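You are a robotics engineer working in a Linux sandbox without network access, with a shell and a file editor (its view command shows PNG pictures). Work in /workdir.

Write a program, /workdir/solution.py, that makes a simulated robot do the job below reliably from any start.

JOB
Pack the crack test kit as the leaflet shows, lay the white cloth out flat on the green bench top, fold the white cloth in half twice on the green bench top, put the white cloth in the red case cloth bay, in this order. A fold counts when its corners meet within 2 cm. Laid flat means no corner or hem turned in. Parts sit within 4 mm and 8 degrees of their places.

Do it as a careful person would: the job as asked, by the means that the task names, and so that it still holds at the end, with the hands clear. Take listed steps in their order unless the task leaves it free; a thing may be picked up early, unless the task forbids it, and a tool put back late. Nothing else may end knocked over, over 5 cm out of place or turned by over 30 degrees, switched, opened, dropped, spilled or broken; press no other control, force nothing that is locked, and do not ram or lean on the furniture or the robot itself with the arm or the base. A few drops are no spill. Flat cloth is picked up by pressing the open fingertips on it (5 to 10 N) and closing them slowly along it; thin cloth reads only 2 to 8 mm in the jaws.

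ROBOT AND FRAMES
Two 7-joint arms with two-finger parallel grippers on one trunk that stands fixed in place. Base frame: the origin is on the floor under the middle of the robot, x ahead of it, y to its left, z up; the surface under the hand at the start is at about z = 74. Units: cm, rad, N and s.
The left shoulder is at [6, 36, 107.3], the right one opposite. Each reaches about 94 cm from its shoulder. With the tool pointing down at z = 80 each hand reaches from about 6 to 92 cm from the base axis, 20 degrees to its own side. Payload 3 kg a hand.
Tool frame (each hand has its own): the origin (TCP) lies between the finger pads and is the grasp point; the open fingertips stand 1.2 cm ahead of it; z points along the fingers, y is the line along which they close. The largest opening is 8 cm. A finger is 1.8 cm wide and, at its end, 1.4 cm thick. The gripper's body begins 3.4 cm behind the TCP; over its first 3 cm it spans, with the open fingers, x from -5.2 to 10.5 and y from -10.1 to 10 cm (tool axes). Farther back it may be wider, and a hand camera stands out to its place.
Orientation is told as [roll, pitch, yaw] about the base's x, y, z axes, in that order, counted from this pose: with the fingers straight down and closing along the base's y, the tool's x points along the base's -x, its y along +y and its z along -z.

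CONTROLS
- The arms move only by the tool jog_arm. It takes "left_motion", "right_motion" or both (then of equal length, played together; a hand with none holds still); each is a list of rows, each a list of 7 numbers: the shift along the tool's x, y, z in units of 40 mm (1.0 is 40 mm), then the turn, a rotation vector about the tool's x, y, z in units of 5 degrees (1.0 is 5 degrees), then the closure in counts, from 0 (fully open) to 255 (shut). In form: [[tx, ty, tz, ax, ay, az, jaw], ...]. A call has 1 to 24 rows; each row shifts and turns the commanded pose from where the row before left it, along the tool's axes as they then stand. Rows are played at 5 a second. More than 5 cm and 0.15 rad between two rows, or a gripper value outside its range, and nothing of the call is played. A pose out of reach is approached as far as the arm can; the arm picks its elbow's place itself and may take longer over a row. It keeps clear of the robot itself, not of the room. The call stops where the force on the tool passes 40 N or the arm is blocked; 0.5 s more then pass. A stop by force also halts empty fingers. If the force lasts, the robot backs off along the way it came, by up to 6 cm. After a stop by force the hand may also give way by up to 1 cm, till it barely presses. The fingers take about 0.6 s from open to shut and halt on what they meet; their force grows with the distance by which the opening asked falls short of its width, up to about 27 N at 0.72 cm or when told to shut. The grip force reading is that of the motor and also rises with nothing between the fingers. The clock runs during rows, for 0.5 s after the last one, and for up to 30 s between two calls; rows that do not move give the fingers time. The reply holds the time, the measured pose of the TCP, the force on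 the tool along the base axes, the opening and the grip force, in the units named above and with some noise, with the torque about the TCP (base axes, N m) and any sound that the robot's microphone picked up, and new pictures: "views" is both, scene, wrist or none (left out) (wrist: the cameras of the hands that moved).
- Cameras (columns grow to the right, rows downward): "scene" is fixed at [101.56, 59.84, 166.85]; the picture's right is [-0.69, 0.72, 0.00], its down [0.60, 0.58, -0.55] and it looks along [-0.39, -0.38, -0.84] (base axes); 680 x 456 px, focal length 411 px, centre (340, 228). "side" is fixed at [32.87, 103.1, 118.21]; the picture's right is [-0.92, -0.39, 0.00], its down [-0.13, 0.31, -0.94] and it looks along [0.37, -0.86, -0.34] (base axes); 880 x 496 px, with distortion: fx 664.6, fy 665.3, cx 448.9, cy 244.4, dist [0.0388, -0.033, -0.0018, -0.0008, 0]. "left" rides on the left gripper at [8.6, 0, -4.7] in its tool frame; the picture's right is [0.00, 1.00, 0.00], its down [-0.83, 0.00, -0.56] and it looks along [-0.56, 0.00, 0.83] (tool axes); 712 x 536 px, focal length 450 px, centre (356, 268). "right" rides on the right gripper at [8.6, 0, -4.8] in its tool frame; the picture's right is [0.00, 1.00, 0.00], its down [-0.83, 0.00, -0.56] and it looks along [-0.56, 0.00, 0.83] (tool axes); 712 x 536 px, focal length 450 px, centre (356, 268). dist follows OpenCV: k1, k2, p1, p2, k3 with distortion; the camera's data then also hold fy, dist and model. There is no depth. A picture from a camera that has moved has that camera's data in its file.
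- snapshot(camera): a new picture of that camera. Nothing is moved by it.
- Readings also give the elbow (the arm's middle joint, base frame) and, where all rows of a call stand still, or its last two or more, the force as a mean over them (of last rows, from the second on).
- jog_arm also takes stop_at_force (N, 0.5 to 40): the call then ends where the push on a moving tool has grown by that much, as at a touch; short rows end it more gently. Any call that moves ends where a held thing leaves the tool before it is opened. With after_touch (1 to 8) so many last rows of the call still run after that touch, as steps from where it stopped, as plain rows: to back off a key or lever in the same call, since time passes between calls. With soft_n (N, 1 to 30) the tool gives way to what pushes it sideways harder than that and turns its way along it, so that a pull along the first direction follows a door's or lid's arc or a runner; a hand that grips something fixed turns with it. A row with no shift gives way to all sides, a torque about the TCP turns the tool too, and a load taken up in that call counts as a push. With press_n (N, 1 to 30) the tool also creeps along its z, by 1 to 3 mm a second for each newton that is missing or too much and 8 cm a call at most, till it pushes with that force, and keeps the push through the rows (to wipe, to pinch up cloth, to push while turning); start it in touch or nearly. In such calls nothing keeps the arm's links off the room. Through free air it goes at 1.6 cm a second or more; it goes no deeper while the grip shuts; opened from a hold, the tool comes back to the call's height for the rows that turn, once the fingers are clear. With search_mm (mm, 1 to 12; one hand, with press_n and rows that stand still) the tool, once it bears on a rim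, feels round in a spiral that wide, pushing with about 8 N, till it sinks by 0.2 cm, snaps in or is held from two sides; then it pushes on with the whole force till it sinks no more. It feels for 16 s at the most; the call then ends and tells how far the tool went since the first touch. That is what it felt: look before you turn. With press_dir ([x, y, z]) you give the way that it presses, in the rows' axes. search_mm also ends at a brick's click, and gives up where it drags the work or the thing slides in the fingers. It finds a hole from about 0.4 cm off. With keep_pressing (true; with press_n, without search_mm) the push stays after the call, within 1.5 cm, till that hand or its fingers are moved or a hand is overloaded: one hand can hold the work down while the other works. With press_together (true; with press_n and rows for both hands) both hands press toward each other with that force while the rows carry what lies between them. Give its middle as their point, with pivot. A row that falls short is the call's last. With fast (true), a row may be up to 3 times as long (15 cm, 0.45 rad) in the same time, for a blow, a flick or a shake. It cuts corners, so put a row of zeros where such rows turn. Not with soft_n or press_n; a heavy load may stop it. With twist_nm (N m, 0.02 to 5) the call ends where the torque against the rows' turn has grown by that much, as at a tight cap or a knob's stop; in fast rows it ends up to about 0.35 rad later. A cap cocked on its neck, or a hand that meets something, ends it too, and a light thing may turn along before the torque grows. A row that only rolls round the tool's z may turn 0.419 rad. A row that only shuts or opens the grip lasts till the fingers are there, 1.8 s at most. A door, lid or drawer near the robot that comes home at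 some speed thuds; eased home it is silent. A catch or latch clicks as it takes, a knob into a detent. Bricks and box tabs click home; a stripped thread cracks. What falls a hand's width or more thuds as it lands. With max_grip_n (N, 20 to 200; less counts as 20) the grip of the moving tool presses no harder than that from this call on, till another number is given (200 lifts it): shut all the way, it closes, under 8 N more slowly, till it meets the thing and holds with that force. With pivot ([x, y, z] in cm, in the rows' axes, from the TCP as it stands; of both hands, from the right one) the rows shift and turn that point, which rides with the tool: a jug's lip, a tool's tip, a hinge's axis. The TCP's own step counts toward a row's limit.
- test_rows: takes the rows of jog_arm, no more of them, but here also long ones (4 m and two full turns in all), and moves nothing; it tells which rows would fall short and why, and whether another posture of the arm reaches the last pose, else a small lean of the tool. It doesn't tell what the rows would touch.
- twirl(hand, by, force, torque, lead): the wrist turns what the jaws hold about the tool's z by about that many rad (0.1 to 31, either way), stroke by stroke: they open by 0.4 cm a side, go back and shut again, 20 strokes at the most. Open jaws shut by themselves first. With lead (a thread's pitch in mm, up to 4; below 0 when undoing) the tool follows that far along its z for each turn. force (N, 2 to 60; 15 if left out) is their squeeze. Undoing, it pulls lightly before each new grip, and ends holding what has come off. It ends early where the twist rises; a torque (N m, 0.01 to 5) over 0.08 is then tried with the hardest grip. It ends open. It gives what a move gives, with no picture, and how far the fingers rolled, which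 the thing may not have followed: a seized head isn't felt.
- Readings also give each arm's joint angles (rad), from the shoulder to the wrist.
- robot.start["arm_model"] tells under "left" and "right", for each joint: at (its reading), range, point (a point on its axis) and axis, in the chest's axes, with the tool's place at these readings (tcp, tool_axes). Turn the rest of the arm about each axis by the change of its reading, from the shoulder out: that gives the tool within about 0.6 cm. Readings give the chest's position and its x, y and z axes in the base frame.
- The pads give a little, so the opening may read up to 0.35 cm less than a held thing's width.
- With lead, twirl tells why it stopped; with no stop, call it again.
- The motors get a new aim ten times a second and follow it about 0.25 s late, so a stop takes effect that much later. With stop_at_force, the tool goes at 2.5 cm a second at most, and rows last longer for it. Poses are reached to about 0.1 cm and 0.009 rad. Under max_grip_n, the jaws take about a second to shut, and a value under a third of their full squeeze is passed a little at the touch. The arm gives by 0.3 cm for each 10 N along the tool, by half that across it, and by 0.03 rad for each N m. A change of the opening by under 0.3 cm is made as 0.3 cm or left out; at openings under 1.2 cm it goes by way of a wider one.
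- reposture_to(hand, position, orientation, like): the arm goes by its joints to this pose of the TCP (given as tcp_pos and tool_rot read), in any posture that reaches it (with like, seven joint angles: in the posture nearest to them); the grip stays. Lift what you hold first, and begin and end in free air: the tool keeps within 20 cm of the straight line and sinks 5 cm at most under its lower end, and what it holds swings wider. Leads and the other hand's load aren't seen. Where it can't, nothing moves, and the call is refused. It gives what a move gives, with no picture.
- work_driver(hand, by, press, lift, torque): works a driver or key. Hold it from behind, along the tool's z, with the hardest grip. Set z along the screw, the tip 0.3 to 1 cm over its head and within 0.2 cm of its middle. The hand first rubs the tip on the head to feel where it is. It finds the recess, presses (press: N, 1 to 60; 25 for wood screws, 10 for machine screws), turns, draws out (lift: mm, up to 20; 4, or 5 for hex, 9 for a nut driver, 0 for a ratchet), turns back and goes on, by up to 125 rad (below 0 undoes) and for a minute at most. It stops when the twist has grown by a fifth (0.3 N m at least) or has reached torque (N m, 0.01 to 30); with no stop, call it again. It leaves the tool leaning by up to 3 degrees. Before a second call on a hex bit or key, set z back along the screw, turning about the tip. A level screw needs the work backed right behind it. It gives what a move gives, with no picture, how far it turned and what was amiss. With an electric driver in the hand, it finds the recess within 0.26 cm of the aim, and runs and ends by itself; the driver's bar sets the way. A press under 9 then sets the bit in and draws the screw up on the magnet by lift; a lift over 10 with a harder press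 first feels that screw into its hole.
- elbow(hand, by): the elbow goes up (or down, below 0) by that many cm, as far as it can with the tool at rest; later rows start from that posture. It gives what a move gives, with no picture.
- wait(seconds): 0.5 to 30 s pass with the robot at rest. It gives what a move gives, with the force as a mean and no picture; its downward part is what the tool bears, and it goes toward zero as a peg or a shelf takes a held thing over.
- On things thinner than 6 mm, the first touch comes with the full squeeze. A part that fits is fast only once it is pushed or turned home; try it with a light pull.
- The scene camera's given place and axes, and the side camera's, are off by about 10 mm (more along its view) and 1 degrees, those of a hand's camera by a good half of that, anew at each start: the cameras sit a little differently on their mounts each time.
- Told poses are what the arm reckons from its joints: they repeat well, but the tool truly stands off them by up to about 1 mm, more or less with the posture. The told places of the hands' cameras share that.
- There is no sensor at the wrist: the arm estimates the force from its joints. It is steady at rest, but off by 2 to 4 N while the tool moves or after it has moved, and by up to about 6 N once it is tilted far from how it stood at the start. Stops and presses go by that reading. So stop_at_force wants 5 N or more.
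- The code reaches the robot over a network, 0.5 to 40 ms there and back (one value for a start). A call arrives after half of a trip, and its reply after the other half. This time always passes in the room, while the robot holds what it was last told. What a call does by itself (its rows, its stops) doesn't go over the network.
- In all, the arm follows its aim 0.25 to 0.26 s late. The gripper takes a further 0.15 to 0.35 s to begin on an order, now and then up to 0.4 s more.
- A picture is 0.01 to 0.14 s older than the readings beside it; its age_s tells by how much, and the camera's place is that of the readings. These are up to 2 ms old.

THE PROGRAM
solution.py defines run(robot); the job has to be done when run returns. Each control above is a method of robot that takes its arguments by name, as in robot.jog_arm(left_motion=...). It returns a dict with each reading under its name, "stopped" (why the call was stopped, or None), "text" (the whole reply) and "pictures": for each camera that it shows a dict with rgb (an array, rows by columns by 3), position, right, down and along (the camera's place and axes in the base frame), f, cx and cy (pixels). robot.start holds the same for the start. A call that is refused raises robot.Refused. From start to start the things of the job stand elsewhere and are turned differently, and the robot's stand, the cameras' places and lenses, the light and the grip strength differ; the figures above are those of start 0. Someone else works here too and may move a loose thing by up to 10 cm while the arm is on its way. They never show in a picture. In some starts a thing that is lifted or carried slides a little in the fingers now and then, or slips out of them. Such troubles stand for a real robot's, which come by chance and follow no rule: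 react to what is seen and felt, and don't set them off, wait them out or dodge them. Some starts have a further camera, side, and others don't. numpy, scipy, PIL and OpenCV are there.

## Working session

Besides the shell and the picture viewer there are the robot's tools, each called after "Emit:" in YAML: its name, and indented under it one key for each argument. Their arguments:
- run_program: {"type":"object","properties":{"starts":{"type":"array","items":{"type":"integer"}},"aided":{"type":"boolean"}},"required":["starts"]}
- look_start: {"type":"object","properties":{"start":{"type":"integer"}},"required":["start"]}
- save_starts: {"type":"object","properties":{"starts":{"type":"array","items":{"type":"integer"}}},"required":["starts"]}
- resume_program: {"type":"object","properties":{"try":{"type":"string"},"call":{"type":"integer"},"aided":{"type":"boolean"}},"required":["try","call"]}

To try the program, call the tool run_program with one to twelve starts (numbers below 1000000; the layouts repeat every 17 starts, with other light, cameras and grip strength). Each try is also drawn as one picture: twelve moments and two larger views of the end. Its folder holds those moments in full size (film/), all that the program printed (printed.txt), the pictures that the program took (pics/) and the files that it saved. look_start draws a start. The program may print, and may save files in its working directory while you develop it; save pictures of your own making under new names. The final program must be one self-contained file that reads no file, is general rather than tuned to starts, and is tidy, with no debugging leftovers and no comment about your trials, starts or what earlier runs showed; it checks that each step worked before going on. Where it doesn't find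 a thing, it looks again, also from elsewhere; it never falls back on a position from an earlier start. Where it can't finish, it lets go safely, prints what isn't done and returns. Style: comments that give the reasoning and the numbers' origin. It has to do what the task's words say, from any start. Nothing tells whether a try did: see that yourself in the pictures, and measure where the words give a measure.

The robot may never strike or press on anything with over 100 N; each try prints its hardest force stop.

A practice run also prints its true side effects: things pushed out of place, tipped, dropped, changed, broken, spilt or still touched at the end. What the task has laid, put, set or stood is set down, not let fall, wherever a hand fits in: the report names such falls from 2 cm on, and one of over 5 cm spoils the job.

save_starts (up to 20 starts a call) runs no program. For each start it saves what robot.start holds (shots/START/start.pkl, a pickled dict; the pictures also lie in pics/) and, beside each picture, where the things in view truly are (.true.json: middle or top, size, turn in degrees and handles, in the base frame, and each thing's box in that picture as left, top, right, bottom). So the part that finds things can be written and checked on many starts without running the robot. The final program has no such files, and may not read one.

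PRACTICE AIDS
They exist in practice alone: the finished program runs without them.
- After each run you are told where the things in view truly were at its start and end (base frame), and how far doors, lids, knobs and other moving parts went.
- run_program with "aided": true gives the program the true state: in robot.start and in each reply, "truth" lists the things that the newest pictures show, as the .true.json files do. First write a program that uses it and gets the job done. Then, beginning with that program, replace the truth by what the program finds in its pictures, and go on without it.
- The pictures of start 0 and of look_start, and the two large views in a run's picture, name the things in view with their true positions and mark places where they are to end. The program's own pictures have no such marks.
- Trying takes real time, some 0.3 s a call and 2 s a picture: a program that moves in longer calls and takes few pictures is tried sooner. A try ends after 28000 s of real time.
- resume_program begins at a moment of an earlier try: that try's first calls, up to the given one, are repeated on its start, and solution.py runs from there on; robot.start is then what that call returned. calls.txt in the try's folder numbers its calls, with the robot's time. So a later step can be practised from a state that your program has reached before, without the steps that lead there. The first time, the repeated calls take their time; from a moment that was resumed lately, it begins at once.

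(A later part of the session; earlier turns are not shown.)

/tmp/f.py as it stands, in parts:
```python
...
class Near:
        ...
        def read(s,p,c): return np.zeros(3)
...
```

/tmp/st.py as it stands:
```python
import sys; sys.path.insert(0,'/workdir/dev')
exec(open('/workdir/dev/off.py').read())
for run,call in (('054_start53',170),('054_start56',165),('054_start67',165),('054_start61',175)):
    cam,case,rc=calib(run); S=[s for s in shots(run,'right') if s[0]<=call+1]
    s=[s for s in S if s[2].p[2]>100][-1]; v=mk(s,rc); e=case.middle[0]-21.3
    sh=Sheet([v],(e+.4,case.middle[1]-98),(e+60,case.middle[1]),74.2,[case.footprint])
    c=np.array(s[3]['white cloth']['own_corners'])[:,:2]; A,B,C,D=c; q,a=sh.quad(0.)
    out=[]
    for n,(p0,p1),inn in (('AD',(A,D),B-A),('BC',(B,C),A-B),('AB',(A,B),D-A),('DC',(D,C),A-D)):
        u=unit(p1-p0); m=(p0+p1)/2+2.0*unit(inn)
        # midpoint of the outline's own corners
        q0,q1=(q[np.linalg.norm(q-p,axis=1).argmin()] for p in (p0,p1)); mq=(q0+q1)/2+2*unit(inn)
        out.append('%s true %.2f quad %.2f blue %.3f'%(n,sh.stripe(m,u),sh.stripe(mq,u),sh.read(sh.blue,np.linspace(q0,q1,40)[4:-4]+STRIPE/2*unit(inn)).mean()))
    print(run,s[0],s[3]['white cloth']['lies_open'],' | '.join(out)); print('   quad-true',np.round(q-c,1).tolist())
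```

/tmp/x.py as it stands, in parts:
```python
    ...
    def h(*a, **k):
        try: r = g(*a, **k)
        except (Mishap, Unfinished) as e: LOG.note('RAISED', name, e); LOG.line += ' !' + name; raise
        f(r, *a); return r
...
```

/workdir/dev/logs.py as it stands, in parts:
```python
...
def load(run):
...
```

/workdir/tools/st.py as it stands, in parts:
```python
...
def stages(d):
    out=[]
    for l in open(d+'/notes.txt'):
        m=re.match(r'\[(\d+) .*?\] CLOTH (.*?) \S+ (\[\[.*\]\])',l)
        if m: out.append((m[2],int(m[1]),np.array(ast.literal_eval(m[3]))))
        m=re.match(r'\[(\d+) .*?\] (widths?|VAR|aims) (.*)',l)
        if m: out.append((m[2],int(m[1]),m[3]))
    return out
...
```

```bash
cd /workdir && cat > /tmp/p.py <<'E'
import sys,glob,re,ast,numpy as np
np.set_printoptions(precision=1,suppress=True,linewidth=200,sign=' ')
f=lambda v:'('+' '.join('%4.1f'%x for x in v)+')'
for d in sorted(glob.glob('/workdir/runs/062_start*')):
    on=False; print(d[-3:],end=' ')
    for l in open(d+'/notes.txt'):
        m=re.match(r'\[(\d+) .*?\] CLOTH (.*?) \S+ (\[\[.*\]\]) (\S+) (\S+)',l)
        if m:
            tag,c=m[2],np.array(ast.literal_eval(m[3])); A,B,C,D=c
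            if tag=='strip': on=True; print('strip A-D',f((A-D)[:2]),'B-C',f((B-C)[:2]),end='')
            if not on: continue
            if tag=='before':
                u=(A+D-B-C)[:2]; u/=np.linalg.norm(u); R=np.array([u,[-u[1],u[0]]]); mid=c.mean(0)[:2]; b=c
                print(' len %.1f %.1f'%(np.linalg.norm(A-B),np.linalg.norm(D-C)),f(R@(A-D)[:2]),f(R@(B-C)[:2]),end='')
            if tag.startswith('lift'):
                q=(c[:,:2]-mid)@R.T; print(' |%s lat %4.1f al %4.1f'%(tag[4:],(q[0,1]+q[3,1]-q[1,1]-q[2,1])/2,q[:,0].sum()/2),end='')
            if tag=='lowered': print(' low %.1f z%s'%(np.linalg.norm(A-B),m[5]),end='')
            if tag=='hanging': print('\n      hang',f(((A+D-B-C)/2)[[1,2]]),end='')
            if tag=='square': print(' sq',' '.join(k+f((c[i]-c.mean(0))[:2]) for k,i in zip('BCDA',(1,2,3,0))),end='')
        m=re.match(r'\[(\d+) .*?\] (COND|widths) (.*)',l)
        if m and on: print(('\n   %s '%m[1] if m[2]=='COND' else ' w ')+m[3].strip(),end='')
    print()
E
python3 /tmp/p.py
```

```text
119 strip A-D ( 1.3  0.6) B-C (-0.4  1.1)
   197 1.70 13 0.40 len 37.2 37.7 ( 0.6 -1.2) ( 1.1  0.5) w 0.47 0.42 |6 lat -0.4 al  0.8 |8.5 lat -0.2 al  0.7 low 21.5 z78.40
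   221 1.70 20 1.00 len 29.0 30.2 (-0.2 -0.3) ( 1.0  0.4) w 0.68 0.36 |6 lat -0.6 al -1.9 |8.5 lat -0.8 al -2.6 |11 lat -1.6 al -2.7
      hang (-1.5 -0.7) sq B( 1.0  2.0) C(-0.6  0.8) D(-0.3 -2.4) A(-0.2 -0.3)
120 strip A-D ( 0.2  0.1) B-C (-0.5  0.5)
   204 3.60 20 1.00 len 37.0 37.5 (-0.0 -0.2) ( 0.5  0.5) w 0.40 0.32 |6 lat  0.5 al  0.4 low 24.9 z78.40
   226 3.60 13 1.00 len 28.5 24.1 ( 1.2 -0.2) (-3.2 -0.7) w 0.40 0.46 |6 lat -0.1 al -1.5 |8.5 lat -0.4 al -0.9 |11 lat  0.2 al -1.7
      hang (-0.7 -4.1) sq B(-1.3  0.2) C( 4.6  1.4) D(-1.9 -1.3) A(-1.5 -0.2)
121 strip A-D ( 0.7  0.4) B-C (-0.3  0.9)
   202 1.70 20 1.00 len 37.1 37.6 ( 0.4 -0.7) ( 0.9  0.4) w 0.38 0.38 |6 lat  2.0 al -1.4 low 28.0 z78.10
   224 3.60 20 1.00 len 33.1 33.6 ( 0.1 -0.2) ( 0.6  0.3) w 0.45 0.35 |6 lat  0.6 al -0.3 |8.5 lat  0.7 al -0.3 |11 lat  1.1 al -0.1
      hang ( 1.8  0.5) sq B(-0.7 -0.9) C(-0.9 -1.5) D( 0.7  0.9) A( 1.0  1.4)
122 strip A-D ( 1.3  0.7) B-C (-0.5  1.1)
   199 3.60 13 0.40 len 37.2 37.5 ( 0.8 -1.2) ( 1.1  0.6) w 0.40 0.34 |6 lat -2.5 al  2.8 low 27.0 z78.30
   223 3.60 20 1.00 len 31.7 31.6 ( 1.4 -0.8) ( 1.3  0.3) w 0.63 0.38 |6 lat -0.1 al  1.1 |8.5 lat  0.0 al  0.8 |11 lat  0.1 al  0.7
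      hang ( 0.6 -1.0) sq B( 0.8  0.3) C(-0.6 -1.0) D(-0.1 -0.4) A(-0.2  0.9)
123 strip A-D ( 1.1  0.9) B-C (-0.4  1.1)
   234 1.70 13 1.00 len 36.9 37.2 ( 0.9 -1.2) ( 1.2  0.5) w 0.41 0.68 |6 lat -0.5 al  0.5 low 24.5 z78.50
   256 3.60 13 0.40 len 27.2 26.8 ( 0.2 -0.3) (-0.2 -0.1) w 0.65 0.34 |6 lat  2.9 al -2.8 |8.5 lat  3.8 al -4.6 |11 lat  4.4 al -4.5
      hang ( 7.3  8.8) sq B(-4.3 -3.3) C(-5.6 -4.5) D( 3.6  3.1) A( 6.3  4.8)
124 strip A-D ( 0.9  0.6) B-C (-0.5  1.0)
   221 1.70 20 1.00 len 37.3 37.6 ( 0.6 -0.9) ( 0.9  0.5) w 0.67 0.61 |6 lat -0.2 al -0.1 |8.5 lat -0.2 al -0.2 low 20.7 z78.50
   245 1.70 13 1.00 len 19.7 20.7 ( 0.2 -0.1) ( 1.2  0.3) w 0.75 0.70 |6 lat  1.4 al -3.0 |8.5 lat  0.7 al -5.7 |11 lat -0.8 al -8.5
      hang (-1.3 -7.9) sq B( 5.5  0.5) C( 3.3  1.0) D(-4.3 -1.0) A(-4.5 -0.5)
125 strip A-D ( 0.6  0.6) B-C (-0.6  1.0)
   193 3.60 20 0.40 len 37.0 37.4 ( 0.6 -0.6) ( 1.0  0.6) w 0.42 0.33 |6 lat -0.0 al  0.7 |8.5 lat -0.0 al  0.7 low 20.0 z78.30
   217 1.70 13 1.00 len 19.5 20.7 ( 0.3 -0.1) ( 1.5  0.3) w 0.48 0.42 |6 lat -1.2 al  2.9 |8.5 lat -1.9 al  4.3 |11 lat -2.4 al  3.8
      hang (-2.1 -7.3) sq B( 7.1  2.0) C(-0.6  0.6) D(-3.3 -1.4) A(-3.1 -1.2)
126 strip A-D ( 0.4  0.4) B-C (-0.2  0.9)
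   229 1.70 13 0.40 len 37.0 37.6 ( 0.4 -0.4) ( 1.0  0.4) w 0.40 0.36 |6 lat -0.1 al  0.3 low 24.0 z78.70
   251 3.60 13 1.00 len 25.0 23.8 ( 0.2 -0.1) (-1.1 -0.7) w 0.62 0.39 |6 lat  0.5 al -2.0 |8.5 lat  0.4 al -2.5 |11 lat  1.0 al -0.7
      hang ( 1.9  5.6) sq B(-5.6 -3.0) C(-2.3 -1.0) D( 3.0  1.1) A( 5.0  2.9)
127 strip A-D ( 0.6  0.2) B-C (-0.4  0.7)
   221 3.60 20 0.40 len 36.9 37.5 ( 0.2 -0.7) ( 0.8  0.5) w 0.44 0.34 |6 lat -1.3 al  1.9 |8.5 lat -1.9 al  2.3 |11 lat -2.2 al  2.9 low 17.3 z78.30
   247 1.70 20 1.00 len 17.5 18.7 (-0.0 -0.3) ( 1.2  0.2) w 1.01 0.40 |6 lat -0.3 al -1.0 |8.5 lat -0.2 al -2.2 |11 lat -0.2 al -2.0
      hang ( 0.5 -1.3) sq B( 0.1 -0.8) C(-1.0 -0.5) D(-0.2  0.4) A( 1.1  1.0)
128 strip A-D ( 1.1  1.1) B-C (-0.5  1.0)
   234 3.60 13 1.00 len 37.2 37.0 ( 1.2 -1.0) ( 1.0  0.7) w 0.44 0.34 |6 lat -1.1 al  1.6 |8.5 lat -1.1 al  1.8 |11 lat -0.9 al  1.6 low 15.1 z78.30
   260 1.70 20 1.00 len 13.9 15.4 ( 0.0 -0.1) ( 1.6  0.1) w 0.75 0.68 |6 lat  0.6 al  3.5 |8.5 lat  0.3 al  3.7 |11 lat -0.4 al  3.2
      hang (-1.2 -11.5) sq B( 3.8  1.0) C( 2.5  1.0) D(-6.3 -0.0) A(-0.1 -1.9)
129 strip A-D ( 1.3  0.7) B-C (-0.4  1.0)
   201 1.70 13 0.40 len 37.2 37.6 ( 0.7 -1.3) ( 1.1  0.5) w 0.42 0.45 |6 lat  0.3 al  0.3 low 24.4 z78.80
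   223 3.60 13 0.40 len 22.6 23.3 ( 0.8 -0.6) ( 1.4  0.1) w 0.60 0.33 |6 lat -2.7 al  4.1 |8.5 lat -2.8 al  2.9 |11 lat -3.4 al -0.0
      hang (-5.3 -10.5) sq B( 5.5  2.0) C( 3.1  2.2) D(-4.5 -2.6) A(-4.1 -1.7)
130 strip A-D ( 0.4  0.7) B-C (-0.3  0.9)
   255 3.60 13 1.00 len 37.3 37.5 ( 0.7 -0.3) ( 0.9  0.5) w 0.43 0.32 |6 lat  1.3 al -0.0 |8.5 lat  0.9 al  0.3 |11 lat  0.7 al  0.1 low 15.4 z78.20
   290 1.70 20 1.00 len 16.7 18.0 ( 0.0  0.4) ( 1.3  0.3) w 0.73 0.43 |6 lat -1.0 al -0.2 |8.5 lat -1.9 al  2.5 |11 lat -2.4 al  2.7
      hang (-3.2 -1.3) sq B(-0.0  2.2) C(-1.9  1.1) D(-0.8 -1.4) A( 2.6 -2.0)
```

```bash
cd /workdir && cat > /tmp/p.py <<'E'
import sys,glob,re,ast,pickle,numpy as np
from scipy.spatial.transform import Rotation
sys.argv=['x','061']; sys.path.insert(0,'tools')
from st import *
np.set_printoptions(precision=2,suppress=True,linewidth=200,sign=' ')
for run in ('061','062'):
  for d in sorted(glob.glob('/workdir/runs/%s_start*'%run)):
    S=stages(d); k=[i for i,s in enumerate(S) if s[0]=='strip'][0]; S=S[k:]; L=pickle.load(open(d+'/log.pkl','rb'))
    G=lambda t:[s for s in S if s[0]==t][0]
    g=lambda t:G(t)[2]
    b,p=g('before'),g('pinched'); h=g('hanging') if run=='061' else g('lift6')
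    u=(b[1]+b[2]-b[0]-b[3])[:2]; u/=np.linalg.norm(u)   # toward B/C
    op,tu=('right','left') if run=='061' else ('left','right')
    aims=np.array([[float(x) for x in a.split()] for a in re.findall(r'\[(.*?)\]',g('aims'))]); aim=dict(zip(('left','right'),aims))
    e=(aim[op][:2]-(b[0]+b[1])[:2]/2)@u; e2=(aim[tu][:2]-(b[0]+b[1])[:2]/2)@u
    dd=(p-b)[:,:2]@u
    n0=G('before')[1]; n=[i for i in range(n0,n0+8) if 'press_n' in L[i][1]]
    def mom(i,hd):
        r=L[i][2]; R=Rotation.from_euler('xyz',r[hd+'_tool_rot']).as_matrix(); return np.array(r[hd+'_moment'])@np.array([-u[1],u[0],0])
    def fz(i,hd): r=L[i][2]; return r.get(hd+'_mean force',r[hd+'_wrist_force'])[2]
    def tilt(i,hd): r=L[i][2]; y=Rotation.from_euler('xyz',r[hd+'_tool_rot']).as_matrix()[:,1]; return y[2]*np.sign(y[:2]@u)
    out=(h[1]+h[2]-h[0]-h[3])[2]/2 if run=='061' else -((h[:,:2]-b[:,:2].mean(0))@u).sum()/2*-1
    cond=re.search(r'COND (.*)',open(d+'/notes.txt').read()); 
    print(d[-3:],'%-12s'%(cond[1] if cond else ''),'aim %5.2f %5.2f'%(e,e2),'slip %5.2f gath %.1f'%(dd.mean(),(dd[0]+dd[3]-dd[1]-dd[2])/2),'| M %5.2f>%5.2f F %4.1f tilt %6.3f>%6.3f'%(mom(n[0]-1,op),mom(n[0],op),fz(n[0],op),tilt(n[0]-1,op),tilt(n[0],op)),'| M2 %5.2f>%5.2f F %4.1f'%(mom(n[0]-1,tu),mom(n[0],tu),fz(n[0],tu)),'out %5.2f'%out,g('widths'),len(n))
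E
python3 /tmp/p.py
```

```text
102              aim  0.21 -0.30 slip -0.20 gath 7.8 | M  0.14> 0.36 F 17.3 tilt -0.000> 0.002 | M2  0.11> 0.32 F 16.8 out  1.90 0.39 0.51 2
103              aim  0.60 -0.08 slip  0.07 gath 7.6 | M -0.24> 0.32 F 17.3 tilt  0.007> 0.005 | M2 -0.10> 0.04 F 17.1 out  2.55 0.38 0.67 2
104              aim  0.63  0.57 slip  0.29 gath 8.4 | M  0.13> 0.26 F 16.9 tilt  0.003> 0.007 | M2  0.05> 0.27 F 16.4 out  1.15 0.59 0.45 2
105              aim  0.50  0.40 slip -0.06 gath 7.6 | M  0.02>-0.26 F 17.5 tilt -0.000> 0.007 | M2  0.03> 0.18 F 16.6 out  0.20 0.33 0.55 2
107              aim  0.16 -0.44 slip -0.06 gath 7.6 | M -0.04> 0.21 F 17.0 tilt  0.000> 0.002 | M2  0.13> 0.33 F 17.1 out  0.65 0.38 0.42 2
110              aim  0.52  0.65 slip  0.08 gath 7.1 | M -0.16>-0.22 F 16.9 tilt  0.002> 0.009 | M2  0.49> 0.54 F 16.4 out  0.35 0.34 0.78 2
112              aim -0.02  0.57 slip  0.16 gath 6.6 | M  0.04> 0.29 F 17.2 tilt -0.000> 0.007 | M2 -0.03> 0.25 F 16.3 out -1.40 0.34 0.39 2
113              aim  0.45  0.77 slip  0.02 gath 7.2 | M -0.13>-0.05 F 17.1 tilt  0.003> 0.008 | M2 -0.03> 0.21 F 16.1 out -0.65 0.38 0.41 2
115              aim  0.18  0.66 slip  0.18 gath 6.3 | M -0.16>-0.26 F 17.0 tilt  0.000> 0.007 | M2  0.09> 0.18 F 16.6 out -1.40 0.34 0.46 2
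116              aim  0.10  0.21 slip  0.17 gath 6.9 | M -0.00>-0.11 F 17.2 tilt  0.002> 0.007 | M2  0.20> 0.46 F 17.2 out -1.50 0.58 0.42 2
117              aim  0.37  0.68 slip -0.07 gath 7.5 | M -0.09> 0.49 F 17.2 tilt  0.006> 0.009 | M2 -0.21>-0.02 F 16.4 out  0.15 0.62 0.58 2
118              aim  0.38  0.38 slip  0.15 gath 7.5 | M -0.04> 0.09 F 16.9 tilt  0.002> 0.007 | M2  0.37> 0.44 F 15.9 out -0.85 0.34 0.38 2
119 1.70 13 0.40 aim  0.37  0.72 slip -0.37 gath 7.5 | M -0.08>-0.32 F 12.1 tilt -0.000> 0.007 | M2  0.16>-0.17 F 11.2 out -0.80 0.47 0.42 2
120 3.60 20 1.00 aim  0.12  0.12 slip -0.27 gath 7.3 | M -0.08>-0.19 F 17.3 tilt  0.003>-0.002 | M2  0.02>-0.17 F 17.1 out -0.42 0.40 0.32 2
121 1.70 20 1.00 aim  0.34  0.61 slip  0.37 gath 6.2 | M -0.13>-0.60 F 16.8 tilt -0.000> 0.003 | M2  0.11>-0.20 F 17.7 out  1.38 0.38 0.38 2
122 3.60 13 0.40 aim  0.49  0.34 slip -0.97 gath 6.5 | M  0.10>-0.06 F 11.4 tilt  0.002>-0.000 | M2  0.07>-0.12 F 11.6 out -2.75 0.40 0.34 2
123 1.70 13 1.00 aim  0.41  0.77 slip -0.47 gath 7.1 | M -0.06>-0.23 F 11.2 tilt -0.000> 0.004 | M2 -0.10>-0.43 F 11.2 out -0.50 0.41 0.68 2
124 1.70 20 1.00 aim  0.59  0.65 slip -0.03 gath 7.5 | M  0.18>-0.27 F 16.2 tilt  0.002> 0.003 | M2  0.02>-0.24 F 17.8 out  0.14 0.67 0.61 2
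125 3.60 20 0.40 aim  0.34  0.36 slip -0.40 gath 7.4 | M  0.18>-0.22 F 17.1 tilt -0.002>-0.002 | M2 -0.19> 0.08 F 17.4 out -0.73 0.42 0.33 2
126 1.70 13 0.40 aim  0.36  0.64 slip -0.20 gath 7.6 | M -0.16>-0.47 F 10.9 tilt -0.000> 0.005 | M2 -0.03>-0.15 F 11.3 out -0.25 0.40 0.36 2
127 3.60 20 0.40 aim  0.34  0.17 slip -0.75 gath 6.3 | M -0.00>-0.17 F 16.1 tilt  0.010>-0.002 | M2 -0.02>-0.30 F 16.4 out -1.94 0.44 0.34 2
128 3.60 13 1.00 aim  0.31  0.42 slip -0.60 gath 7.5 | M -0.11>-0.25 F 10.0 tilt  0.002> 0.000 | M2 -0.02>-0.24 F 11.9 out -1.61 0.44 0.34 2
129 1.70 13 0.40 aim  0.39  0.69 slip -0.24 gath 7.6 | M  0.10>-0.12 F 11.3 tilt  0.005> 0.004 | M2  0.20> 0.32 F 11.4 out -0.34 0.42 0.45 2
130 3.60 13 1.00 aim  0.48  0.38 slip -0.02 gath 7.6 | M  0.11>-0.22 F 11.9 tilt -0.002>-0.000 | M2  0.30> 0.23 F 11.7 out  0.04 0.43 0.32 2
```

```bash
cd /workdir && cat > /tmp/p.py <<'E'
import sys,glob,re,ast,pickle,numpy as np
sys.argv=['x','061']; sys.path.insert(0,'tools')
from st import *
np.set_printoptions(precision=2,suppress=True,linewidth=200,sign=' ')
for run in ('061','062'):
  for d in sorted(glob.glob('/workdir/runs/%s_start*'%run)):
    S=stages(d); k=[i for i,s in enumerate(S) if s[0]=='strip'][0]; S=S[k:]; L=pickle.load(open(d+'/log.pkl','rb'))
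    G=lambda t:[s for s in S if s[0]==t][0]
    g=lambda t:G(t)[2]
    b,p=g('before'),g('pinched')
    u=(b[1]+b[2]-b[0]-b[3])[:2]; u/=np.linalg.norm(u); v=np.array([-u[1],u[0]])   # toward B/C; v toward tube
    op,tu=('right','left') if run=='061' else ('left','right')
    aims=np.array([[float(x) for x in a.split()] for a in re.findall(r'\[(.*?)\]',g('aims'))]); aim=dict(zip(('left','right'),aims))
    def tcp(i,h):
        while h+'_tcp_pos' not in L[i][2]: i-=1
        return np.array(L[i][2][h+'_tcp_pos'][:2])
    n0=G('before')[1]; n=[i for i in range(n0,n0+8) if 'press_n' in L[i][1]]; n1=G('pinched')[1]
    top=lambda c:(c[0]+c[1])[:2]/2; low=lambda c:(c[2]+c[3])[:2]/2
    cond=re.search(r'COND (.*)',open(d+'/notes.txt').read()); 
    s='%s %-12s'%(d[-3:],cond[1] if cond else '')+' aim %5.2f drift'%((aim[op][:2]-top(b))@u)+str(np.array([(tcp(i,op)-aim[op][:2])@u for i in (n[0]-1,n[0],n[1],n1)]))+str(np.array([(tcp(i,tu)-aim[tu][:2])@u for i in (n[0],n[1],n1)]))+' e top %5.2f low %5.2f'%((tcp(n1,op)-top(p))@u,(tcp(n1,op)-low(p))@u)
    sk=lambda c:((c[1]+c[2]-c[0]-c[3])/2)
    s+=' lat %5.2f'%(sk(p)[:2]@v)
    if run=='061': s+=' | hang z %5.2f y %5.2f sq %s'%(sk(g('hanging'))[2],sk(g('hanging'))[1],sk(g('square'))[:2])
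    else:
        for t in ('lift6','lift8.5','lift11'):
            q=[x for x in S if x[0]==t and x[1]<n1+12]
            if q: c=q[0][2]; s+=' | e %5.2f lat %5.2f'%((tcp(q[0][1],op)-c[:,:2].mean(0))@u,sk(c)[:2]@v)
    print(s)
E
python3 /tmp/p.py
```

```text
102              aim  0.21 drift[ 0.15  0.25  0.41  0.09][ 0.11  0.24 -0.08] e top  0.47 low  1.35 lat -0.11 | hang z  1.90 y -1.85 sq [ 2.35 -1.75]
103              aim  0.60 drift[ 0.08  0.24  0.34  0.04][ 0.14  0.23 -0.05] e top  0.52 low  1.24 lat  0.06 | hang z  2.55 y -1.80 sq [ 2.75 -1.9 ]
104              aim  0.63 drift[ 0.02  0.25  0.29 -0.03][ 0.23  0.25  0.02] e top  0.53 low -0.69 lat -0.12 | hang z  1.15 y -1.65 sq [ 1.25 -0.8 ]
105              aim  0.50 drift[ 0.07  0.26  0.34  0.07][ 0.28  0.18  0.02] e top  0.71 low -0.20 lat -0.28 | hang z  0.20 y -1.00 sq [ 1.05 -0.5 ]
107              aim  0.16 drift[ 0.1   0.35  0.43  0.06][ 0.16  0.17 -0.03] e top  0.40 low  1.10 lat  0.07 | hang z  0.65 y -0.50 sq [ 1.6  -1.05]
110              aim  0.52 drift[ 0.02  0.31  0.5   0.06][ 0.21  0.32  0.01] e top  0.56 low -0.50 lat  0.70 | hang z  0.35 y -0.40 sq [ 0.85  0.15]
112              aim -0.02 drift[ 0.03  0.19  0.27  0.03][ 0.15  0.14 -0.09] e top -0.13 low -1.00 lat  0.27 | hang z -1.40 y  1.70 sq [ 5.    1.75]
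113              aim  0.45 drift[ 0.03  0.26  0.48  0.03][ 0.15  0.17 -0.01] e top  0.39 low -0.57 lat -0.02 | hang z -0.65 y  0.75 sq [ 0.1  1.3]
115              aim  0.18 drift[-0.12  0.13  0.17 -0.05][ 0.23  0.15  0.05] e top -0.04 low -0.86 lat  0.35 | hang z -1.40 y  1.55 sq [-0.55  2.  ]
116              aim  0.10 drift[ 0.05  0.18  0.27  0.04][ 0.11  0.09 -0.09] e top -0.01 low -0.44 lat  0.21 | hang z -1.50 y  1.00 sq [-0.45  0.3 ]
117              aim  0.37 drift[ 0.05  0.29  0.5   0.13][ 0.16  0.15  0.04] e top  0.65 low -0.32 lat -0.31 | hang z  0.15 y -0.50 sq [ 0.65  0.25]
118              aim  0.38 drift[-0.1   0.19  0.29 -0.08][ 0.1   0.22 -0.03] e top  0.17 low -0.59 lat  1.48 | hang z -0.85 y  2.05 sq [ 0.  2.]
119 1.70 13 0.40 aim  0.37 drift[ 0.   -0.1  -0.06  0.02][-0.07 -0.18  0.07] e top  0.64 low  0.04 lat -0.64 | e  0.35 lat -0.42 | e  0.37 lat -0.20
120 3.60 20 1.00 aim  0.12 drift[ 0.04 -0.17 -0.15  0.07][-0.21 -0.22 -0.08] e top  0.50 low  0.19 lat  0.25 | e  0.23 lat  0.50
121 1.70 20 1.00 aim  0.34 drift[ 0.01 -0.2  -0.29 -0.01][-0.08 -0.1   0.04] e top -0.14 low -0.59 lat  1.67 | e -0.67 lat  1.96
122 3.60 13 0.40 aim  0.49 drift[ 0.01 -0.11 -0.02  0.05][-0.1  -0.14  0.03] e top  1.54 low  0.54 lat -1.61 | e  1.45 lat -2.50
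123 1.70 13 1.00 aim  0.41 drift[ 0.01 -0.2  -0.03 -0.01][-0.08 -0.16  0.06] e top  0.60 low  0.04 lat -0.64 | e  0.14 lat -0.47
124 1.70 20 1.00 aim  0.59 drift[ 0.05 -0.18 -0.1   0.01][-0.26 -0.32 -0.04] e top  0.70 low -0.20 lat -0.04 | e  0.16 lat -0.25 | e  0.14 lat -0.21
125 3.60 20 0.40 aim  0.34 drift[-0.08 -0.28 -0.28 -0.12][-0.21 -0.24  0.07] e top  0.63 low -0.18 lat -0.23 | e  0.22 lat -0.04 | e  0.26 lat -0.01
126 1.70 13 0.40 aim  0.36 drift[ 0.02 -0.1  -0.04  0.  ][-0.25 -0.34 -0.12] e top  0.61 low -0.19 lat -0.02 | e  0.17 lat -0.07
127 3.60 20 0.40 aim  0.34 drift[ 0.07 -0.18 -0.12  0.08][-0.32 -0.31 -0.07] e top  1.22 low  0.62 lat -0.61 | e  1.15 lat -1.32 | e  1.39 lat -1.88 | e  1.68 lat -2.17
128 3.60 13 1.00 aim  0.31 drift[-0.   -0.14 -0.12 -0.02][-0.25 -0.27 -0.07] e top  0.72 low -0.03 lat -0.84 | e  0.55 lat -1.10 | e  0.64 lat -1.11 | e  0.51 lat -0.91
129 1.70 13 0.40 aim  0.39 drift[ 0.02 -0.12 -0.05  0.01][-0.16 -0.18  0.  ] e top  0.59 low -0.20 lat  0.28 | e  0.11 lat  0.25
130 3.60 13 1.00 aim  0.48 drift[ 0.11 -0.07  0.01  0.07][-0.14 -0.12 -0.02] e top  0.44 low -0.11 lat  1.30 | e  0.16 lat  1.26 | e  0.30 lat  0.92 | e  0.20 lat  0.75
```

```bash
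cd /workdir && cat > /tmp/p.py <<'E'
import sys,glob,re,ast,pickle,numpy as np
sys.argv=['x','061']; sys.path.insert(0,'tools')
from st import *
np.set_printoptions(precision=2,suppress=True,linewidth=200,sign=' ')
for run in ('061','062'):
  for d in sorted(glob.glob('/workdir/runs/%s_start*'%run)):
    S=stages(d); k=[i for i,s in enumerate(S) if s[0]=='strip'][0]; S=S[k:]
    G=lambda t:[s for s in S if s[0]==t][0]
    g=lambda t:G(t)[2]
    b,p=g('before'),g('pinched'); n1=G('pinched')[1]
    u=(b[1]+b[2]-b[0]-b[3])[:2]; u/=np.linalg.norm(u)
    cond=re.search(r'COND (.*)',open(d+'/notes.txt').read()); 
    W=lambda c:np.array([(c[0]-c[3])[:2]@u,-(c[1]-c[2])[:2]@u])
    s='%s %-12s'%(d[-3:],cond[1] if cond else '')+g('widths')+' before'+str(W(b))+' pinched'+str(W(p)-W(b))
    if run=='061': h=g('hanging'); s+=' hang'+str(np.array([h[0,2]-h[3,2],h[1,2]-h[2,2]])-W(b))+' x'+str(h[[0,3,2,1],0]-h[:,0].mean())
    else:
        for t in ('lift6','lift8.5','lift11'):
            q=[x for x in S if x[0]==t and x[1]<n1+12]
            if q: s+=' '+str(W(q[0][2])-W(b))
    print(s)
E
python3 /tmp/p.py; for s in 119 120 121 122 124 125 126 127 128 129; do echo $s $(grep -h "\] width " runs/062_start$s/notes.txt | cut -d']' -f2); done; grep -n "brush" runs/062_start128/notes.txt | cut -c1-200 | tail -12
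```

```text
102             0.39 0.51 before[ 1.04 -0.61] pinched[ 0.3   0.19] hang[ 1.46  0.71] x[-0.92 -0.12  0.27  0.77]
103             0.38 0.67 before[ 0.73 -0.51] pinched[ 0.3   0.09] hang[ 1.37  0.71] x[-1.23 -1.43  0.67  1.98]
104             0.59 0.45 before[-0.67  0.88] pinched[-0.3   0.59] hang[ 0.37  0.92] x[-0.7 -0.3  0.   1. ]
105             0.33 0.55 before[-0.56  0.98] pinched[ 0.12  0.4 ] hang[ 1.36  0.42] x[-1.35 -1.25  1.05  1.55]
107             0.38 0.42 before[ 1.27 -0.6 ] pinched[ 0.61  1.08] hang[ 0.83  2.6 ] x[-1.7 -1.   0.4  2.3]
110             0.34 0.78 before[-0.95  0.98] pinched[-0.09  0.09] hang[ 1.35  0.52] x[-1.33 -0.83  0.97  1.17]
112             0.34 0.39 before[-0.56  1.08] pinched[ 0.11  0.2 ] hang[ 1.06 -0.18] x[-1.15 -0.35 -0.25  1.75]
113             0.38 0.41 before[-0.94  1.28] pinched[ 0.22 -0.1 ] hang[ 1.54 -0.58] x[-0.95 -0.75  0.15  1.55]
115             0.34 0.46 before[-0.76  0.88] pinched[ 0.11  0.09] hang[ 1.96  0.12] x[-0.35 -0.65 -0.25  1.25]
116             0.58 0.42 before[ 0.02  0.77] pinched[-0.2 -0.1] hang[ 0.68  0.13] x[-1.18 -0.98  0.62  1.52]
117             0.62 0.58 before[-0.77  0.87] pinched[ 0.    0.29] hang[ 1.97  0.63] x[-1.42 -0.42  0.48  1.38]
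118             0.34 0.38 before[-0.46  0.98] pinched[-0.19 -0.11] hang[ 0.96  0.22] x[-0.75 -0.55  0.15  1.15]
119 1.70 13 0.400.47 0.42 before[-0.58  1.11] pinched[ 0.69  0.2 ] [ 0.69  0.1 ] [ 0.69  0.1 ]
120 3.60 20 1.000.40 0.32 before[ 0.    0.51] pinched[-0.   0.1] [-0.1  0.3]
121 1.70 20 1.000.38 0.38 before[-0.39  0.91] pinched[ 0.29 -0.1 ] [ 0.19 -0.1 ]
122 3.60 13 0.400.40 0.34 before[-0.78  1.11] pinched[ 0.3  0.4] [ 0.3  0.4]
123 1.70 13 1.000.41 0.68 before[-0.93  1.23] pinched[ 1.06  0.  ] [ 0.96 -0.  ]
124 1.70 20 1.000.67 0.61 before[-0.59  0.9 ] pinched[-0.   0.3] [ 0.1  0.2] [ 0.1  0.3]
125 3.60 20 0.400.42 0.33 before[-0.58  1.02] pinched[ 0.2  0.2] [ 0.2  0.2] [ 0.19  0.2 ]
126 1.70 13 0.400.40 0.36 before[-0.4  1. ] pinched[ 0.2  0.4] [ 0.1  0.4]
127 3.60 20 0.400.44 0.34 before[-0.18  0.81] pinched[ 0.2  0.4] [ 0.3  0.4] [ 0.3  0.4] [ 0.3  0.3]
128 3.60 13 1.000.44 0.34 before[-1.17  1.02] pinched[ 0.89  0.2 ] [ 0.89  0.2 ] [ 0.89  0.3 ] [ 0.89  0.29]
129 1.70 13 0.400.42 0.45 before[-0.67  1.11] pinched[ 0.3  0.1] [ 0.19  0.1 ]
130 3.60 13 1.000.43 0.32 before[-0.7   0.91] pinched[ 0.79  0.3 ] [ 0.79  0.3 ] [ 0.79  0.3 ] [ 0.79  0.4 ]
119 width 0.36 4.20 10
120 width 1.16 5.40 16
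121 width 0.35 4.20 10
122 width 0.44 5.40 16
124 width 0.20 4.20 16 width 0.67 5.40 16
125 width 0.39 5.40 10
126 width 0.21 4.20 16 width 0.30 4.20 10 width 0.36 5.40 10
127 width 0.40 4.20 16
128 width 0.34 4.20 10
129 width 1.11 4.20 10
20:[28 61s] search_part  -> (brush[48.67, 9.9, 74.0]y2.92 0.93)
65:[134 210s] find_in_fingers (brush[48.61, 10.01, 76.98]y2.93 0.10 False) -> (brush[48.73, 10.03, 76.9]y2.93 0.45)
66:[134 210s] take  -> (brush[48.73, 10.03, 76.9]y2.93 -)
67:[136 213s] find_in_fingers (brush[49.65, 23.58, 79.52]y-3.14 0.15 False) -> (brush[50.07, 23.59, 75.62]y-3.14 up[0.26, -0.01, 0.97] 0.53)
68:[138 215s] find_in_fingers (brush[49.73, 23.62, 79.58]y-3.14 up[0.26, -0.01, 0.97] 0.15 False) -> (brush[49.69, 23.63, 79.6]y-3.13 up[0.26, -0.01, 0.97] 0.46)
```

```bash
cd /workdir && cat dev/m6_pack.py
```

```text
# ---------------------------------------------------------------- packing

# How much wider than a part the fingers open to come down over it.
ROOM = 1.6


def rated(w, hand, kind, poses):
    """Those of the poses on a part that the arm can take up and rise from, each with its cost."""
    postures = Postures(hand, poses)
    clearance = postures.clearance([other.column for other in w.others(kind)] + w.leaflet)
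    usable = (postures.spare > 0) & (Postures(hand, [q.moved(UP * 12) for q in poses]).spare > 0)
    usable &= (postures.clearance(w.case.columns) > 0.1) & (clearance > 0.3)
    return [(3 * max(0, 2 - room) ** 2 + 0.3 * abs(q.yaw - bearing_of(q.p - SHOULDER[hand])), q)
            for q, room, ok in zip(poses, clearance, usable) if ok]


def grasps(w, hand, part, tilt, gap):
    """The usable hand poses on a part, with their cost. tilt is the fingers' tilt when the part stands."""
    kind = part.kind
    # The gripper's body begins 3.4 cm behind the TCP; the part's upper rim stays 0.3 cm short of it.
    depth = min(kind.depth - 0.5 * abs(math.sin(tilt)), (3.1 - max(kind.width / 2, min(kind.half_length, 2.4)) * abs(math.sin(tilt))) / math.cos(tilt))
    p = part.foot + part.axes[:, 2] * (kind.height - depth)
    if not part.upright:
        # A lying part is taken with the hand leaning over its top, so that a forward swing stands it up.
        yaws = math.atan2(part.axes[1, 2], part.axes[0, 2]) + 2 * math.pi * np.arange(-1, 2)
        tilt, p = max(tilt - math.pi / 2, -0.8), p + UP * max(1.75 - kind.width / 2, 0)
    elif kind.half_length:
        yaws = part.yaw + math.pi * np.arange(-2, 3)
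    else:
        yaws = np.arange(-4.1, 4.1, 0.2)
    # In a pocket the fingertips stay above the foam.
    p[2] = max(p[2], part.foot[2] + part.sunk + 0.35 + FINGERTIP * math.cos(tilt) + 0.9 * abs(math.sin(tilt)))
    return rated(w, hand, kind, [Pose(p, yaw, tilt, gap=gap) for yaw in yaws])


def plan_transfer(w, hand, part, goal):
    """The cheapest (cost, pose to take the part, pose to put it at the goal), or None.
    Tilt costs, since it lowers the wrist and the camera toward the other parts."""
    best = None
    # A squat part rights itself from a small lean, so it needs less than the whole quarter turn.
    stand_up = np.arange(0.55 if part.kind.height < 5 else 0.8, 1.3, 0.1)
    for tilt in sorted(np.arange(-3, 7) * 0.15, key=abs) if part.upright else stand_up:
        if best and 2 * abs(tilt) > best[0]:
            break
        takes, puts = grasps(w, hand, part, tilt, part.kind.width + ROOM), grasps(w, hand, goal, tilt, part.kind.width + 0.8)
        options = [(a + b + 0.3 * abs(take.yaw - put.yaw) + 2 * abs(tilt) + 0.3 * (tilt < 0), take, put) for a, take in takes for b, put in puts]
        best = min(options + ([best] if best else []), key=lambda option: option[0], default=None)
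    return best


def free_spot(w, kind):
    """The part standing on bare bench beside the case, well away from the others."""
    spots = np.array([at(w.case.xy(xy), BENCH_Z) for xy in lattice(np.arange(-12, 13, 2.0), np.arange(-42, -23, 2.0))])
    around = np.vstack([circle(radius, 0, np.arange(12) * math.pi / 6)[0] for radius in (2, 4.5)])
    bare = agreement(w.overview, lambda eye: [("bench", spots[:, None] + around)])[0]
    room = np.min([column.distance(spots) for column in w.obstacles(kind.name)], axis=0)
    merit = np.minimum(room, 12) + 30 * bare - 0.15 * np.linalg.norm(spots[:, :2] - w.case.xy((-2, -30)), axis=1)
    return Part(kind, spots[merit.argmax()], np.eye(3))


def carried_along(part, before, after):
    """The part after the frame (origin, axes) that holds it has moved."""
    turn = after[1] @ before[1].T
    return replace(part, foot=after[0] + turn @ (part.foot - before[0]), axes=turn @ part.axes, sunk=0.0)


def find_in_fingers(view, expected, gain, may_swing):
    """The held part in the picture, and its support. It may have slid down, or, taken lying, swung
    between the pads; that is believed only where the support is better by the given gain."""
    hand, fit = view.hand_pose, lambda part: part.fitted([view], (0.15, 0.15, 0.3, 0.01, 0.01, 0.03), reaches=(0.4, 0.2, 0.1))
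    unmoved, support = fit(expected)
    if support < 0.85:
        guesses = [replace(expected, foot=expected.foot - UP * slide) for slide in (0.8, 1.5, 2.2, 2.9) if slide < expected.kind.depth + 1]
        guesses += [carried_along(expected, (hand.p, np.eye(3)), (hand.p, Rotation.from_rotvec(swing * hand.axes[:, 1]).as_matrix()))
                    for swing in (-0.45, -0.3, -0.15, 0.15, 0.3, 0.45) if may_swing]
        moved, its_support = max(map(fit, guesses), key=lambda found: found[1])
        if its_support > max(support + gain, FOUND) and (may_swing or np.linalg.norm((moved.foot - expected.foot)[:2]) < 0.6):
            return moved, its_support
    return unmoved, support


def let_go(w, hand, gap):
    """Opens the fingers and draws them straight up."""
    w.arms.set_gap(hand, min(gap, 8.0))
    w.arms.move(hand, w.arms.aim[hand].moved(UP * 6), step=2)


def take(w, hand, part, grasp):
    """Takes the part, looking at it twice on the way down. Returns it as held and that view, or None."""
    arms, kind, width = w.arms, part.kind, grasp.gap - ROOM
    hover = grasp.moved(UP * 6).but(gap=8.0)
    if w.go(hand, hover):
        return None
    seen, support = part.fitted([w.look(hand)], screens=w.others(kind), reaches=(1.0, 0.5, 0.25, 0.1))
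    if support < FOUND or np.linalg.norm(seen.foot - part.foot) > 1.3:
        return None
    w.parts[kind.name] = seen
    if kind.half_length or not part.upright:
        turn = seen.axes @ part.axes.T
        grasp = grasp.but(p=seen.foot + turn @ (grasp.p - part.foot), yaw=grasp.yaw + bearing_of(turn[:, 0]))
    else:
        grasp = grasp.moved(seen.foot - part.foot)
    if arms.move(hand, grasp.moved(UP * 4.5), grasp, step=1.5, stop_at_force=8):
        arms.move(hand, hover)
        return None
    again, support = seen.fitted([w.look(hand)], (0.3, 0.3, 0, 0, 0, 0), w.others(kind), (0.4, 0.2, 0.1))
    if support < 0.3 or np.linalg.norm(again.foot - seen.foot) > 0.6:
        arms.move(hand, hover)
        return None
    arms.set_gap(hand, 0.0)
    down = arms.measured(hand)
    if abs(arms.width(hand) - width) < 0.5 and not arms.move(hand, grasp.but(gap=0.0).moved(UP * (3 + part.sunk)), step=1):
        view = w.look(hand)
        expected = carried_along(seen, (down.p, down.axes), (view.hand_pose.p, view.hand_pose.axes))
        held, support = find_in_fingers(view, expected, 0.1, not part.upright)
        if support > 0.3 and (not part.upright or np.linalg.norm(held.foot - expected.foot) < 0.7):
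            return held, view
    # It is not held as it should be: it goes back down before the fingers open.
    if arms.width(hand) > 1:
        arms.move(hand, grasp.but(gap=0.0), step=0.25, stop_at_force=6)
    let_go(w, hand, width + 2.5)
    return None


def pose_for(held, hand_pose, foot, pose):
    """The pose, turned as given, that brings the held part's foot there."""
    return pose.but(p=foot - pose.axes @ hand_pose.axes.T @ (held.foot - hand_pose.p), gap=0.0)


# A pocket leaves a part 0.1 to 0.15 cm of play. Where it meets the rim, it is tried in rings around the aim.
TRIAL_OFFSETS = [np.zeros(3)] + [at(radius * heading(math.pi + 2 * math.pi * step / count), 0)
                                 for radius, count in ((0.22, 6), (0.45, 9)) for step in sorted(range(count), key=lambda i: min(i, count - i))]


def lower_into(w, hand, held, hand_pose, goal, put):
    """Lowers the held part from above the goal. Returns whether it went in."""
    arms = w.arms
    seated = pose_for(held, hand_pose, goal.foot, put).p[2]
    # Down to the floor, or as far as the fingertips may go.
    lowest, over = max(seated - 0.3, put.p[2] - 0.1 if goal.sunk else 0.0), seated + goal.sunk + 0.5
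    for offset in TRIAL_OFFSETS:
        arms.move(hand, pose_for(held, hand_pose, goal.foot + offset, put).at_height(over), step=1.2, stop_at_force=6)
        # The joints stick by about 0.1 cm, which is all the play there is, so the readings close the loop.
        for _ in range(3):
            now = arms.measured(hand)
            error = at(pose_for(held, hand_pose, goal.foot + offset, now).p - now.p, 0)
            if np.linalg.norm(error) < 0.06:
                break
            arms.move(hand, arms.aim[hand].moved(0.7 * error))
        arms.move(hand, arms.aim[hand].at_height(lowest), step=0.25, stop_at_force=6)
        # A part that has slid a little in the fingers reaches the floor early.
        reached = arms.measured(hand).p[2]
        if not goal.sunk or reached < max(seated + 1.4, lowest + 0.25):
            return True
        over = reached + 0.6
        arms.move(hand, arms.aim[hand].at_height(over))
        if arms.width(hand) < 1:
            break
    return False


def transfer(w, hand, part, goal, grasp, put):
    """Takes the part and sets it at the goal. Returns whether it is seen there afterwards."""
    arms, kind = w.arms, part.kind
    taken = take(w, hand, part, grasp)
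    if not taken:
        return False
    held, view = taken
    for _ in range(4):
        pose = view.hand_pose
        # The hand makes up for how the part leans or is turned in it.
        own = carried_along(held, (pose.p, pose.axes), (pose.p, put.axes))
        lean = math.atan2(own.axes[:2, 2] @ heading(put.yaw), own.axes[2, 2])
        put = put.but(tilt=put.tilt + lean * (abs(lean) > 0.03 and kind.height > 5),
                      yaw=put.yaw + wrap(goal.yaw - own.yaw, math.pi) * bool(kind.half_length))
        # 3 cm over the rim the pocket shows in front of the part, and a slide does no harm.
        over = pose_for(held, pose, goal.foot + UP * (goal.sunk + 3), put)
        corners = np.vstack([rectangle(max(kind.half_length, kind.radius), kind.radius, z, 3)[0] for z in (0, kind.height / 2)])
        load = (held.foot + corners @ held.axes.T - pose.p) @ pose.axes
        stopped = w.travel(hand, over, load, without=kind.name)
        if arms.width(hand) < 1:
            let_go(w, hand, 8.0)
            return False
        if stopped:
            arms.move(hand, arms.aim[hand].moved(UP * 4))
        before, view = view, w.look(hand)
        held = carried_along(held, before.frame(), view.frame())
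        seen, _ = find_in_fingers(view, held, 0.15, not part.upright)
        slipped = np.linalg.norm(seen.foot - held.foot) > 0.9
        if slipped:
            held = seen
        if stopped or slipped:
            continue
        if goal.sunk:
            case, support = w.case.fitted([view], w.others(kind) + [held])
            if support < 0.4:
                break
            if support > 0.7:
                goal = replace(goal, foot=at(case.xy(w.pockets[kind.name]), Case.FLOOR))
        if lower_into(w, hand, held, view.hand_pose, goal, put):
            let_go(w, hand, kind.width + 0.8)
            w.parts[kind.name] = goal
            return is_there(goal, [w.look(hand)], w.others(kind))
    # It does not go in, or the case is not where it was: the part is stood on the bench again.
    spot, put = free_spot(w, kind), put.but(gap=0.0)
    w.travel(hand, pose_for(held, view.hand_pose, spot.foot + UP * 3, put), load, without=kind.name)
    lower_into(w, hand, held, view.hand_pose, spot, put)
    let_go(w, hand, kind.width + ROOM)
    w.parts[kind.name] = spot
    w.follow_case()
    return False


def plan_quarter_turn(w, brush, spot):
    """A fallen brush is too long to be taken by its ends, so it is righted by quarter turns about the pads'
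    axis, the hand swinging from an eighth one way to an eighth the other: it is stood on its end, then laid
    on its bristles. It is held 1.9 cm off its middle, for the camera to clear the bench at the forward tilt.
    Returns the cheapest (cost, hand, pose to take it, pose to put it over the spot, the brush there), or None."""
    kind, (length, _, top) = brush.kind, brush.axes.T
    if abs(length[2]) > 0.7:
        ways, tilt, height = [(-top, UP)], math.pi / 4, kind.height - 1.0
    else:
        ways, tilt, height = [(length, length), (-length, -length)], -math.pi / 4, kind.half_length + 1.9
    on_side, options = abs(brush.axes[2, 1]) > 0.7, []
    middle, width = (brush.foot + top * kind.height / 2, kind.height) if on_side else (brush.foot + top * (kind.height - 1.0), kind.width)
    # At such a tilt the fingertips' corners are 1.5 cm below the TCP.
    middle[2] += max(0.0, 1.75 - (kind.radius if on_side else 1.0)) * (tilt < 0)
    for hand in HANDS:
        takes = [Pose(middle + 1.9 * off, bearing_of(ahead) + turns * 2 * math.pi, tilt, gap=width + ROOM) for ahead, off in ways for turns in (-1, 0, 1)]
        puts = [Pose(at(spot, BENCH_Z + height), yaw, -tilt, gap=width + ROOM) for yaw in np.arange(-3.0, 3.1, 0.3)]
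        for a, take in rated(w, hand, kind, takes):
            options += [(a + b + 0.3 * abs(take.yaw - put.yaw), hand, take, put, carried_along(brush, (take.p, take.axes), (put.p, put.axes)))
                        for b, put in rated(w, hand, kind, puts)]
    feasible = (option for option in sorted(options, key=lambda option: option[0]) if option[-1].upright or plan_quarter_turn(w, option[-1], spot))
    return next(feasible, None)


def turn_brush(w, brush):
    """Gives the fallen brush a quarter turn, or, where no hand can, slides it clear under the fingertips."""
    arms, kind, spot = w.arms, brush.kind, free_spot(w, brush.kind).foot
    plan = plan_quarter_turn(w, brush, spot[:2])
    if plan:
        _, hand, grasp, put, turned = plan
        if take(w, hand, brush, grasp):
            w.travel(hand, put.moved(UP * 3).but(gap=0.0), (brush.balls - grasp.p) @ grasp.axes, without=kind.name, margin=4.0)
            arms.move(hand, put.moved(-UP * 0.3).but(gap=0.0), step=0.25, stop_at_force=6)
            let_go(w, hand, put.gap + 1)
            w.parts[kind.name] = turned
        return
    top = at(brush.column.middle, brush.column.top + FINGERTIP)
    options = [(cost, hand, pose) for hand in HANDS for cost, pose in rated(w, hand, kind, [Pose(top, yaw, gap=0.0) for yaw in np.arange(-3.0, 3.1, 0.2)])]
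    if not options:
        raise Unfinished("no hand can get at the fallen brush")
    _, hand, pose = min(options, key=lambda option: option[0])
    if not w.go(hand, pose.moved(UP * 2)):
        arms.move(hand, pose.moved(-UP), step=0.25, stop_at_force=6)
        arms.move(hand, arms.aim[hand].moved(at(7 * unit((spot - top)[:2]), 0)), step=0.7, press_n=6)
        arms.move(hand, arms.aim[hand].moved(UP * 6))


def find_again(w, kind):
    """After a mishap a part may be near where it was last, in its pocket, or anywhere else."""
    last, home, others = w.parts[kind.name], w.home(kind), w.others(kind)
    for part in [last, home] if last.upright and not last.sunk else [home]:
        views = [w.look_at("left", part.foot[:2], 36, yaw) for yaw in (-0.3, -1.5)]
        if not part.sunk:
            part = part.fitted(views, screens=others, reaches=(1.0, 0.5, 0.25, 0.1))[0]
        if is_there(part, views, others):
            w.parts[kind.name] = part
            return
    w.find_parts([part.kind for part in w.parts.values() if not part.sunk or part.kind == kind])


def pack_part(w, kind):
    for _ in range(12):
        part, goal, hand = w.parts[kind.name], w.home(kind), "left"
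        if part.sunk:
            return
        if kind.half_length and not part.upright:
            turn_brush(w, part)
            find_again(w, kind)
            continue
        plan = plan_transfer(w, hand, part, goal) if part.upright else None
        if not plan or plan[0] > 5:
            # From an awkward place, or lying, it is first stood where the left hand can take it well.
            spot = free_spot(w, kind)
            relays = [(plan_transfer(w, either, part, spot), either) for either in HANDS]
            relays = [(relay[0], relay, either) for relay, either in relays if relay and (not plan or relay[0] < plan[0] - 2)]
            if relays and (not part.upright or np.linalg.norm(spot.foot - part.foot) > 4):
                (_, plan, hand), goal = min(relays, key=lambda relay: relay[0]), spot
        if not plan:
            raise Unfinished(f"no hand can get at the {kind.name}")
        if not transfer(w, hand, part, goal, *plan[1:]):
            find_again(w, kind)
    raise Unfinished(f"the {kind.name} is not in its pocket")


def is_gone(part, view):
    """Whether the picture shows bare bench where the part should be."""
    low, high, *_ = part.kind.sections[0]
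    spots = part.foot + np.outer(np.linspace(low + 0.5, high - 0.5, 5), part.axes[:, 2])
    return view.read(view.project(spots), "bench").mean() > 0.5


def pack(w):
    for _ in range(3):
        for kind in KINDS:
            loose = [part for part in w.parts.values() if not part.sunk]
            if 0 < len(loose) < len(KINDS):
                # Someone may have moved a part meanwhile.
                view = w.look_at("left", np.mean([part.foot[:2] for part in loose], axis=0), 46, -1.3)
                if any(is_gone(part, view) for part in loose):
                    w.find_parts([part.kind for part in loose])
            pack_part(w, kind)
        views = w.follow_case()
        for kind in KINDS:
            if not is_there(w.home(kind), views, w.others(kind)):
                find_again(w, kind)
        if all(part.sunk for part in w.parts.values()):
            return
    raise Unfinished("the parts do not stay in their pockets")
```

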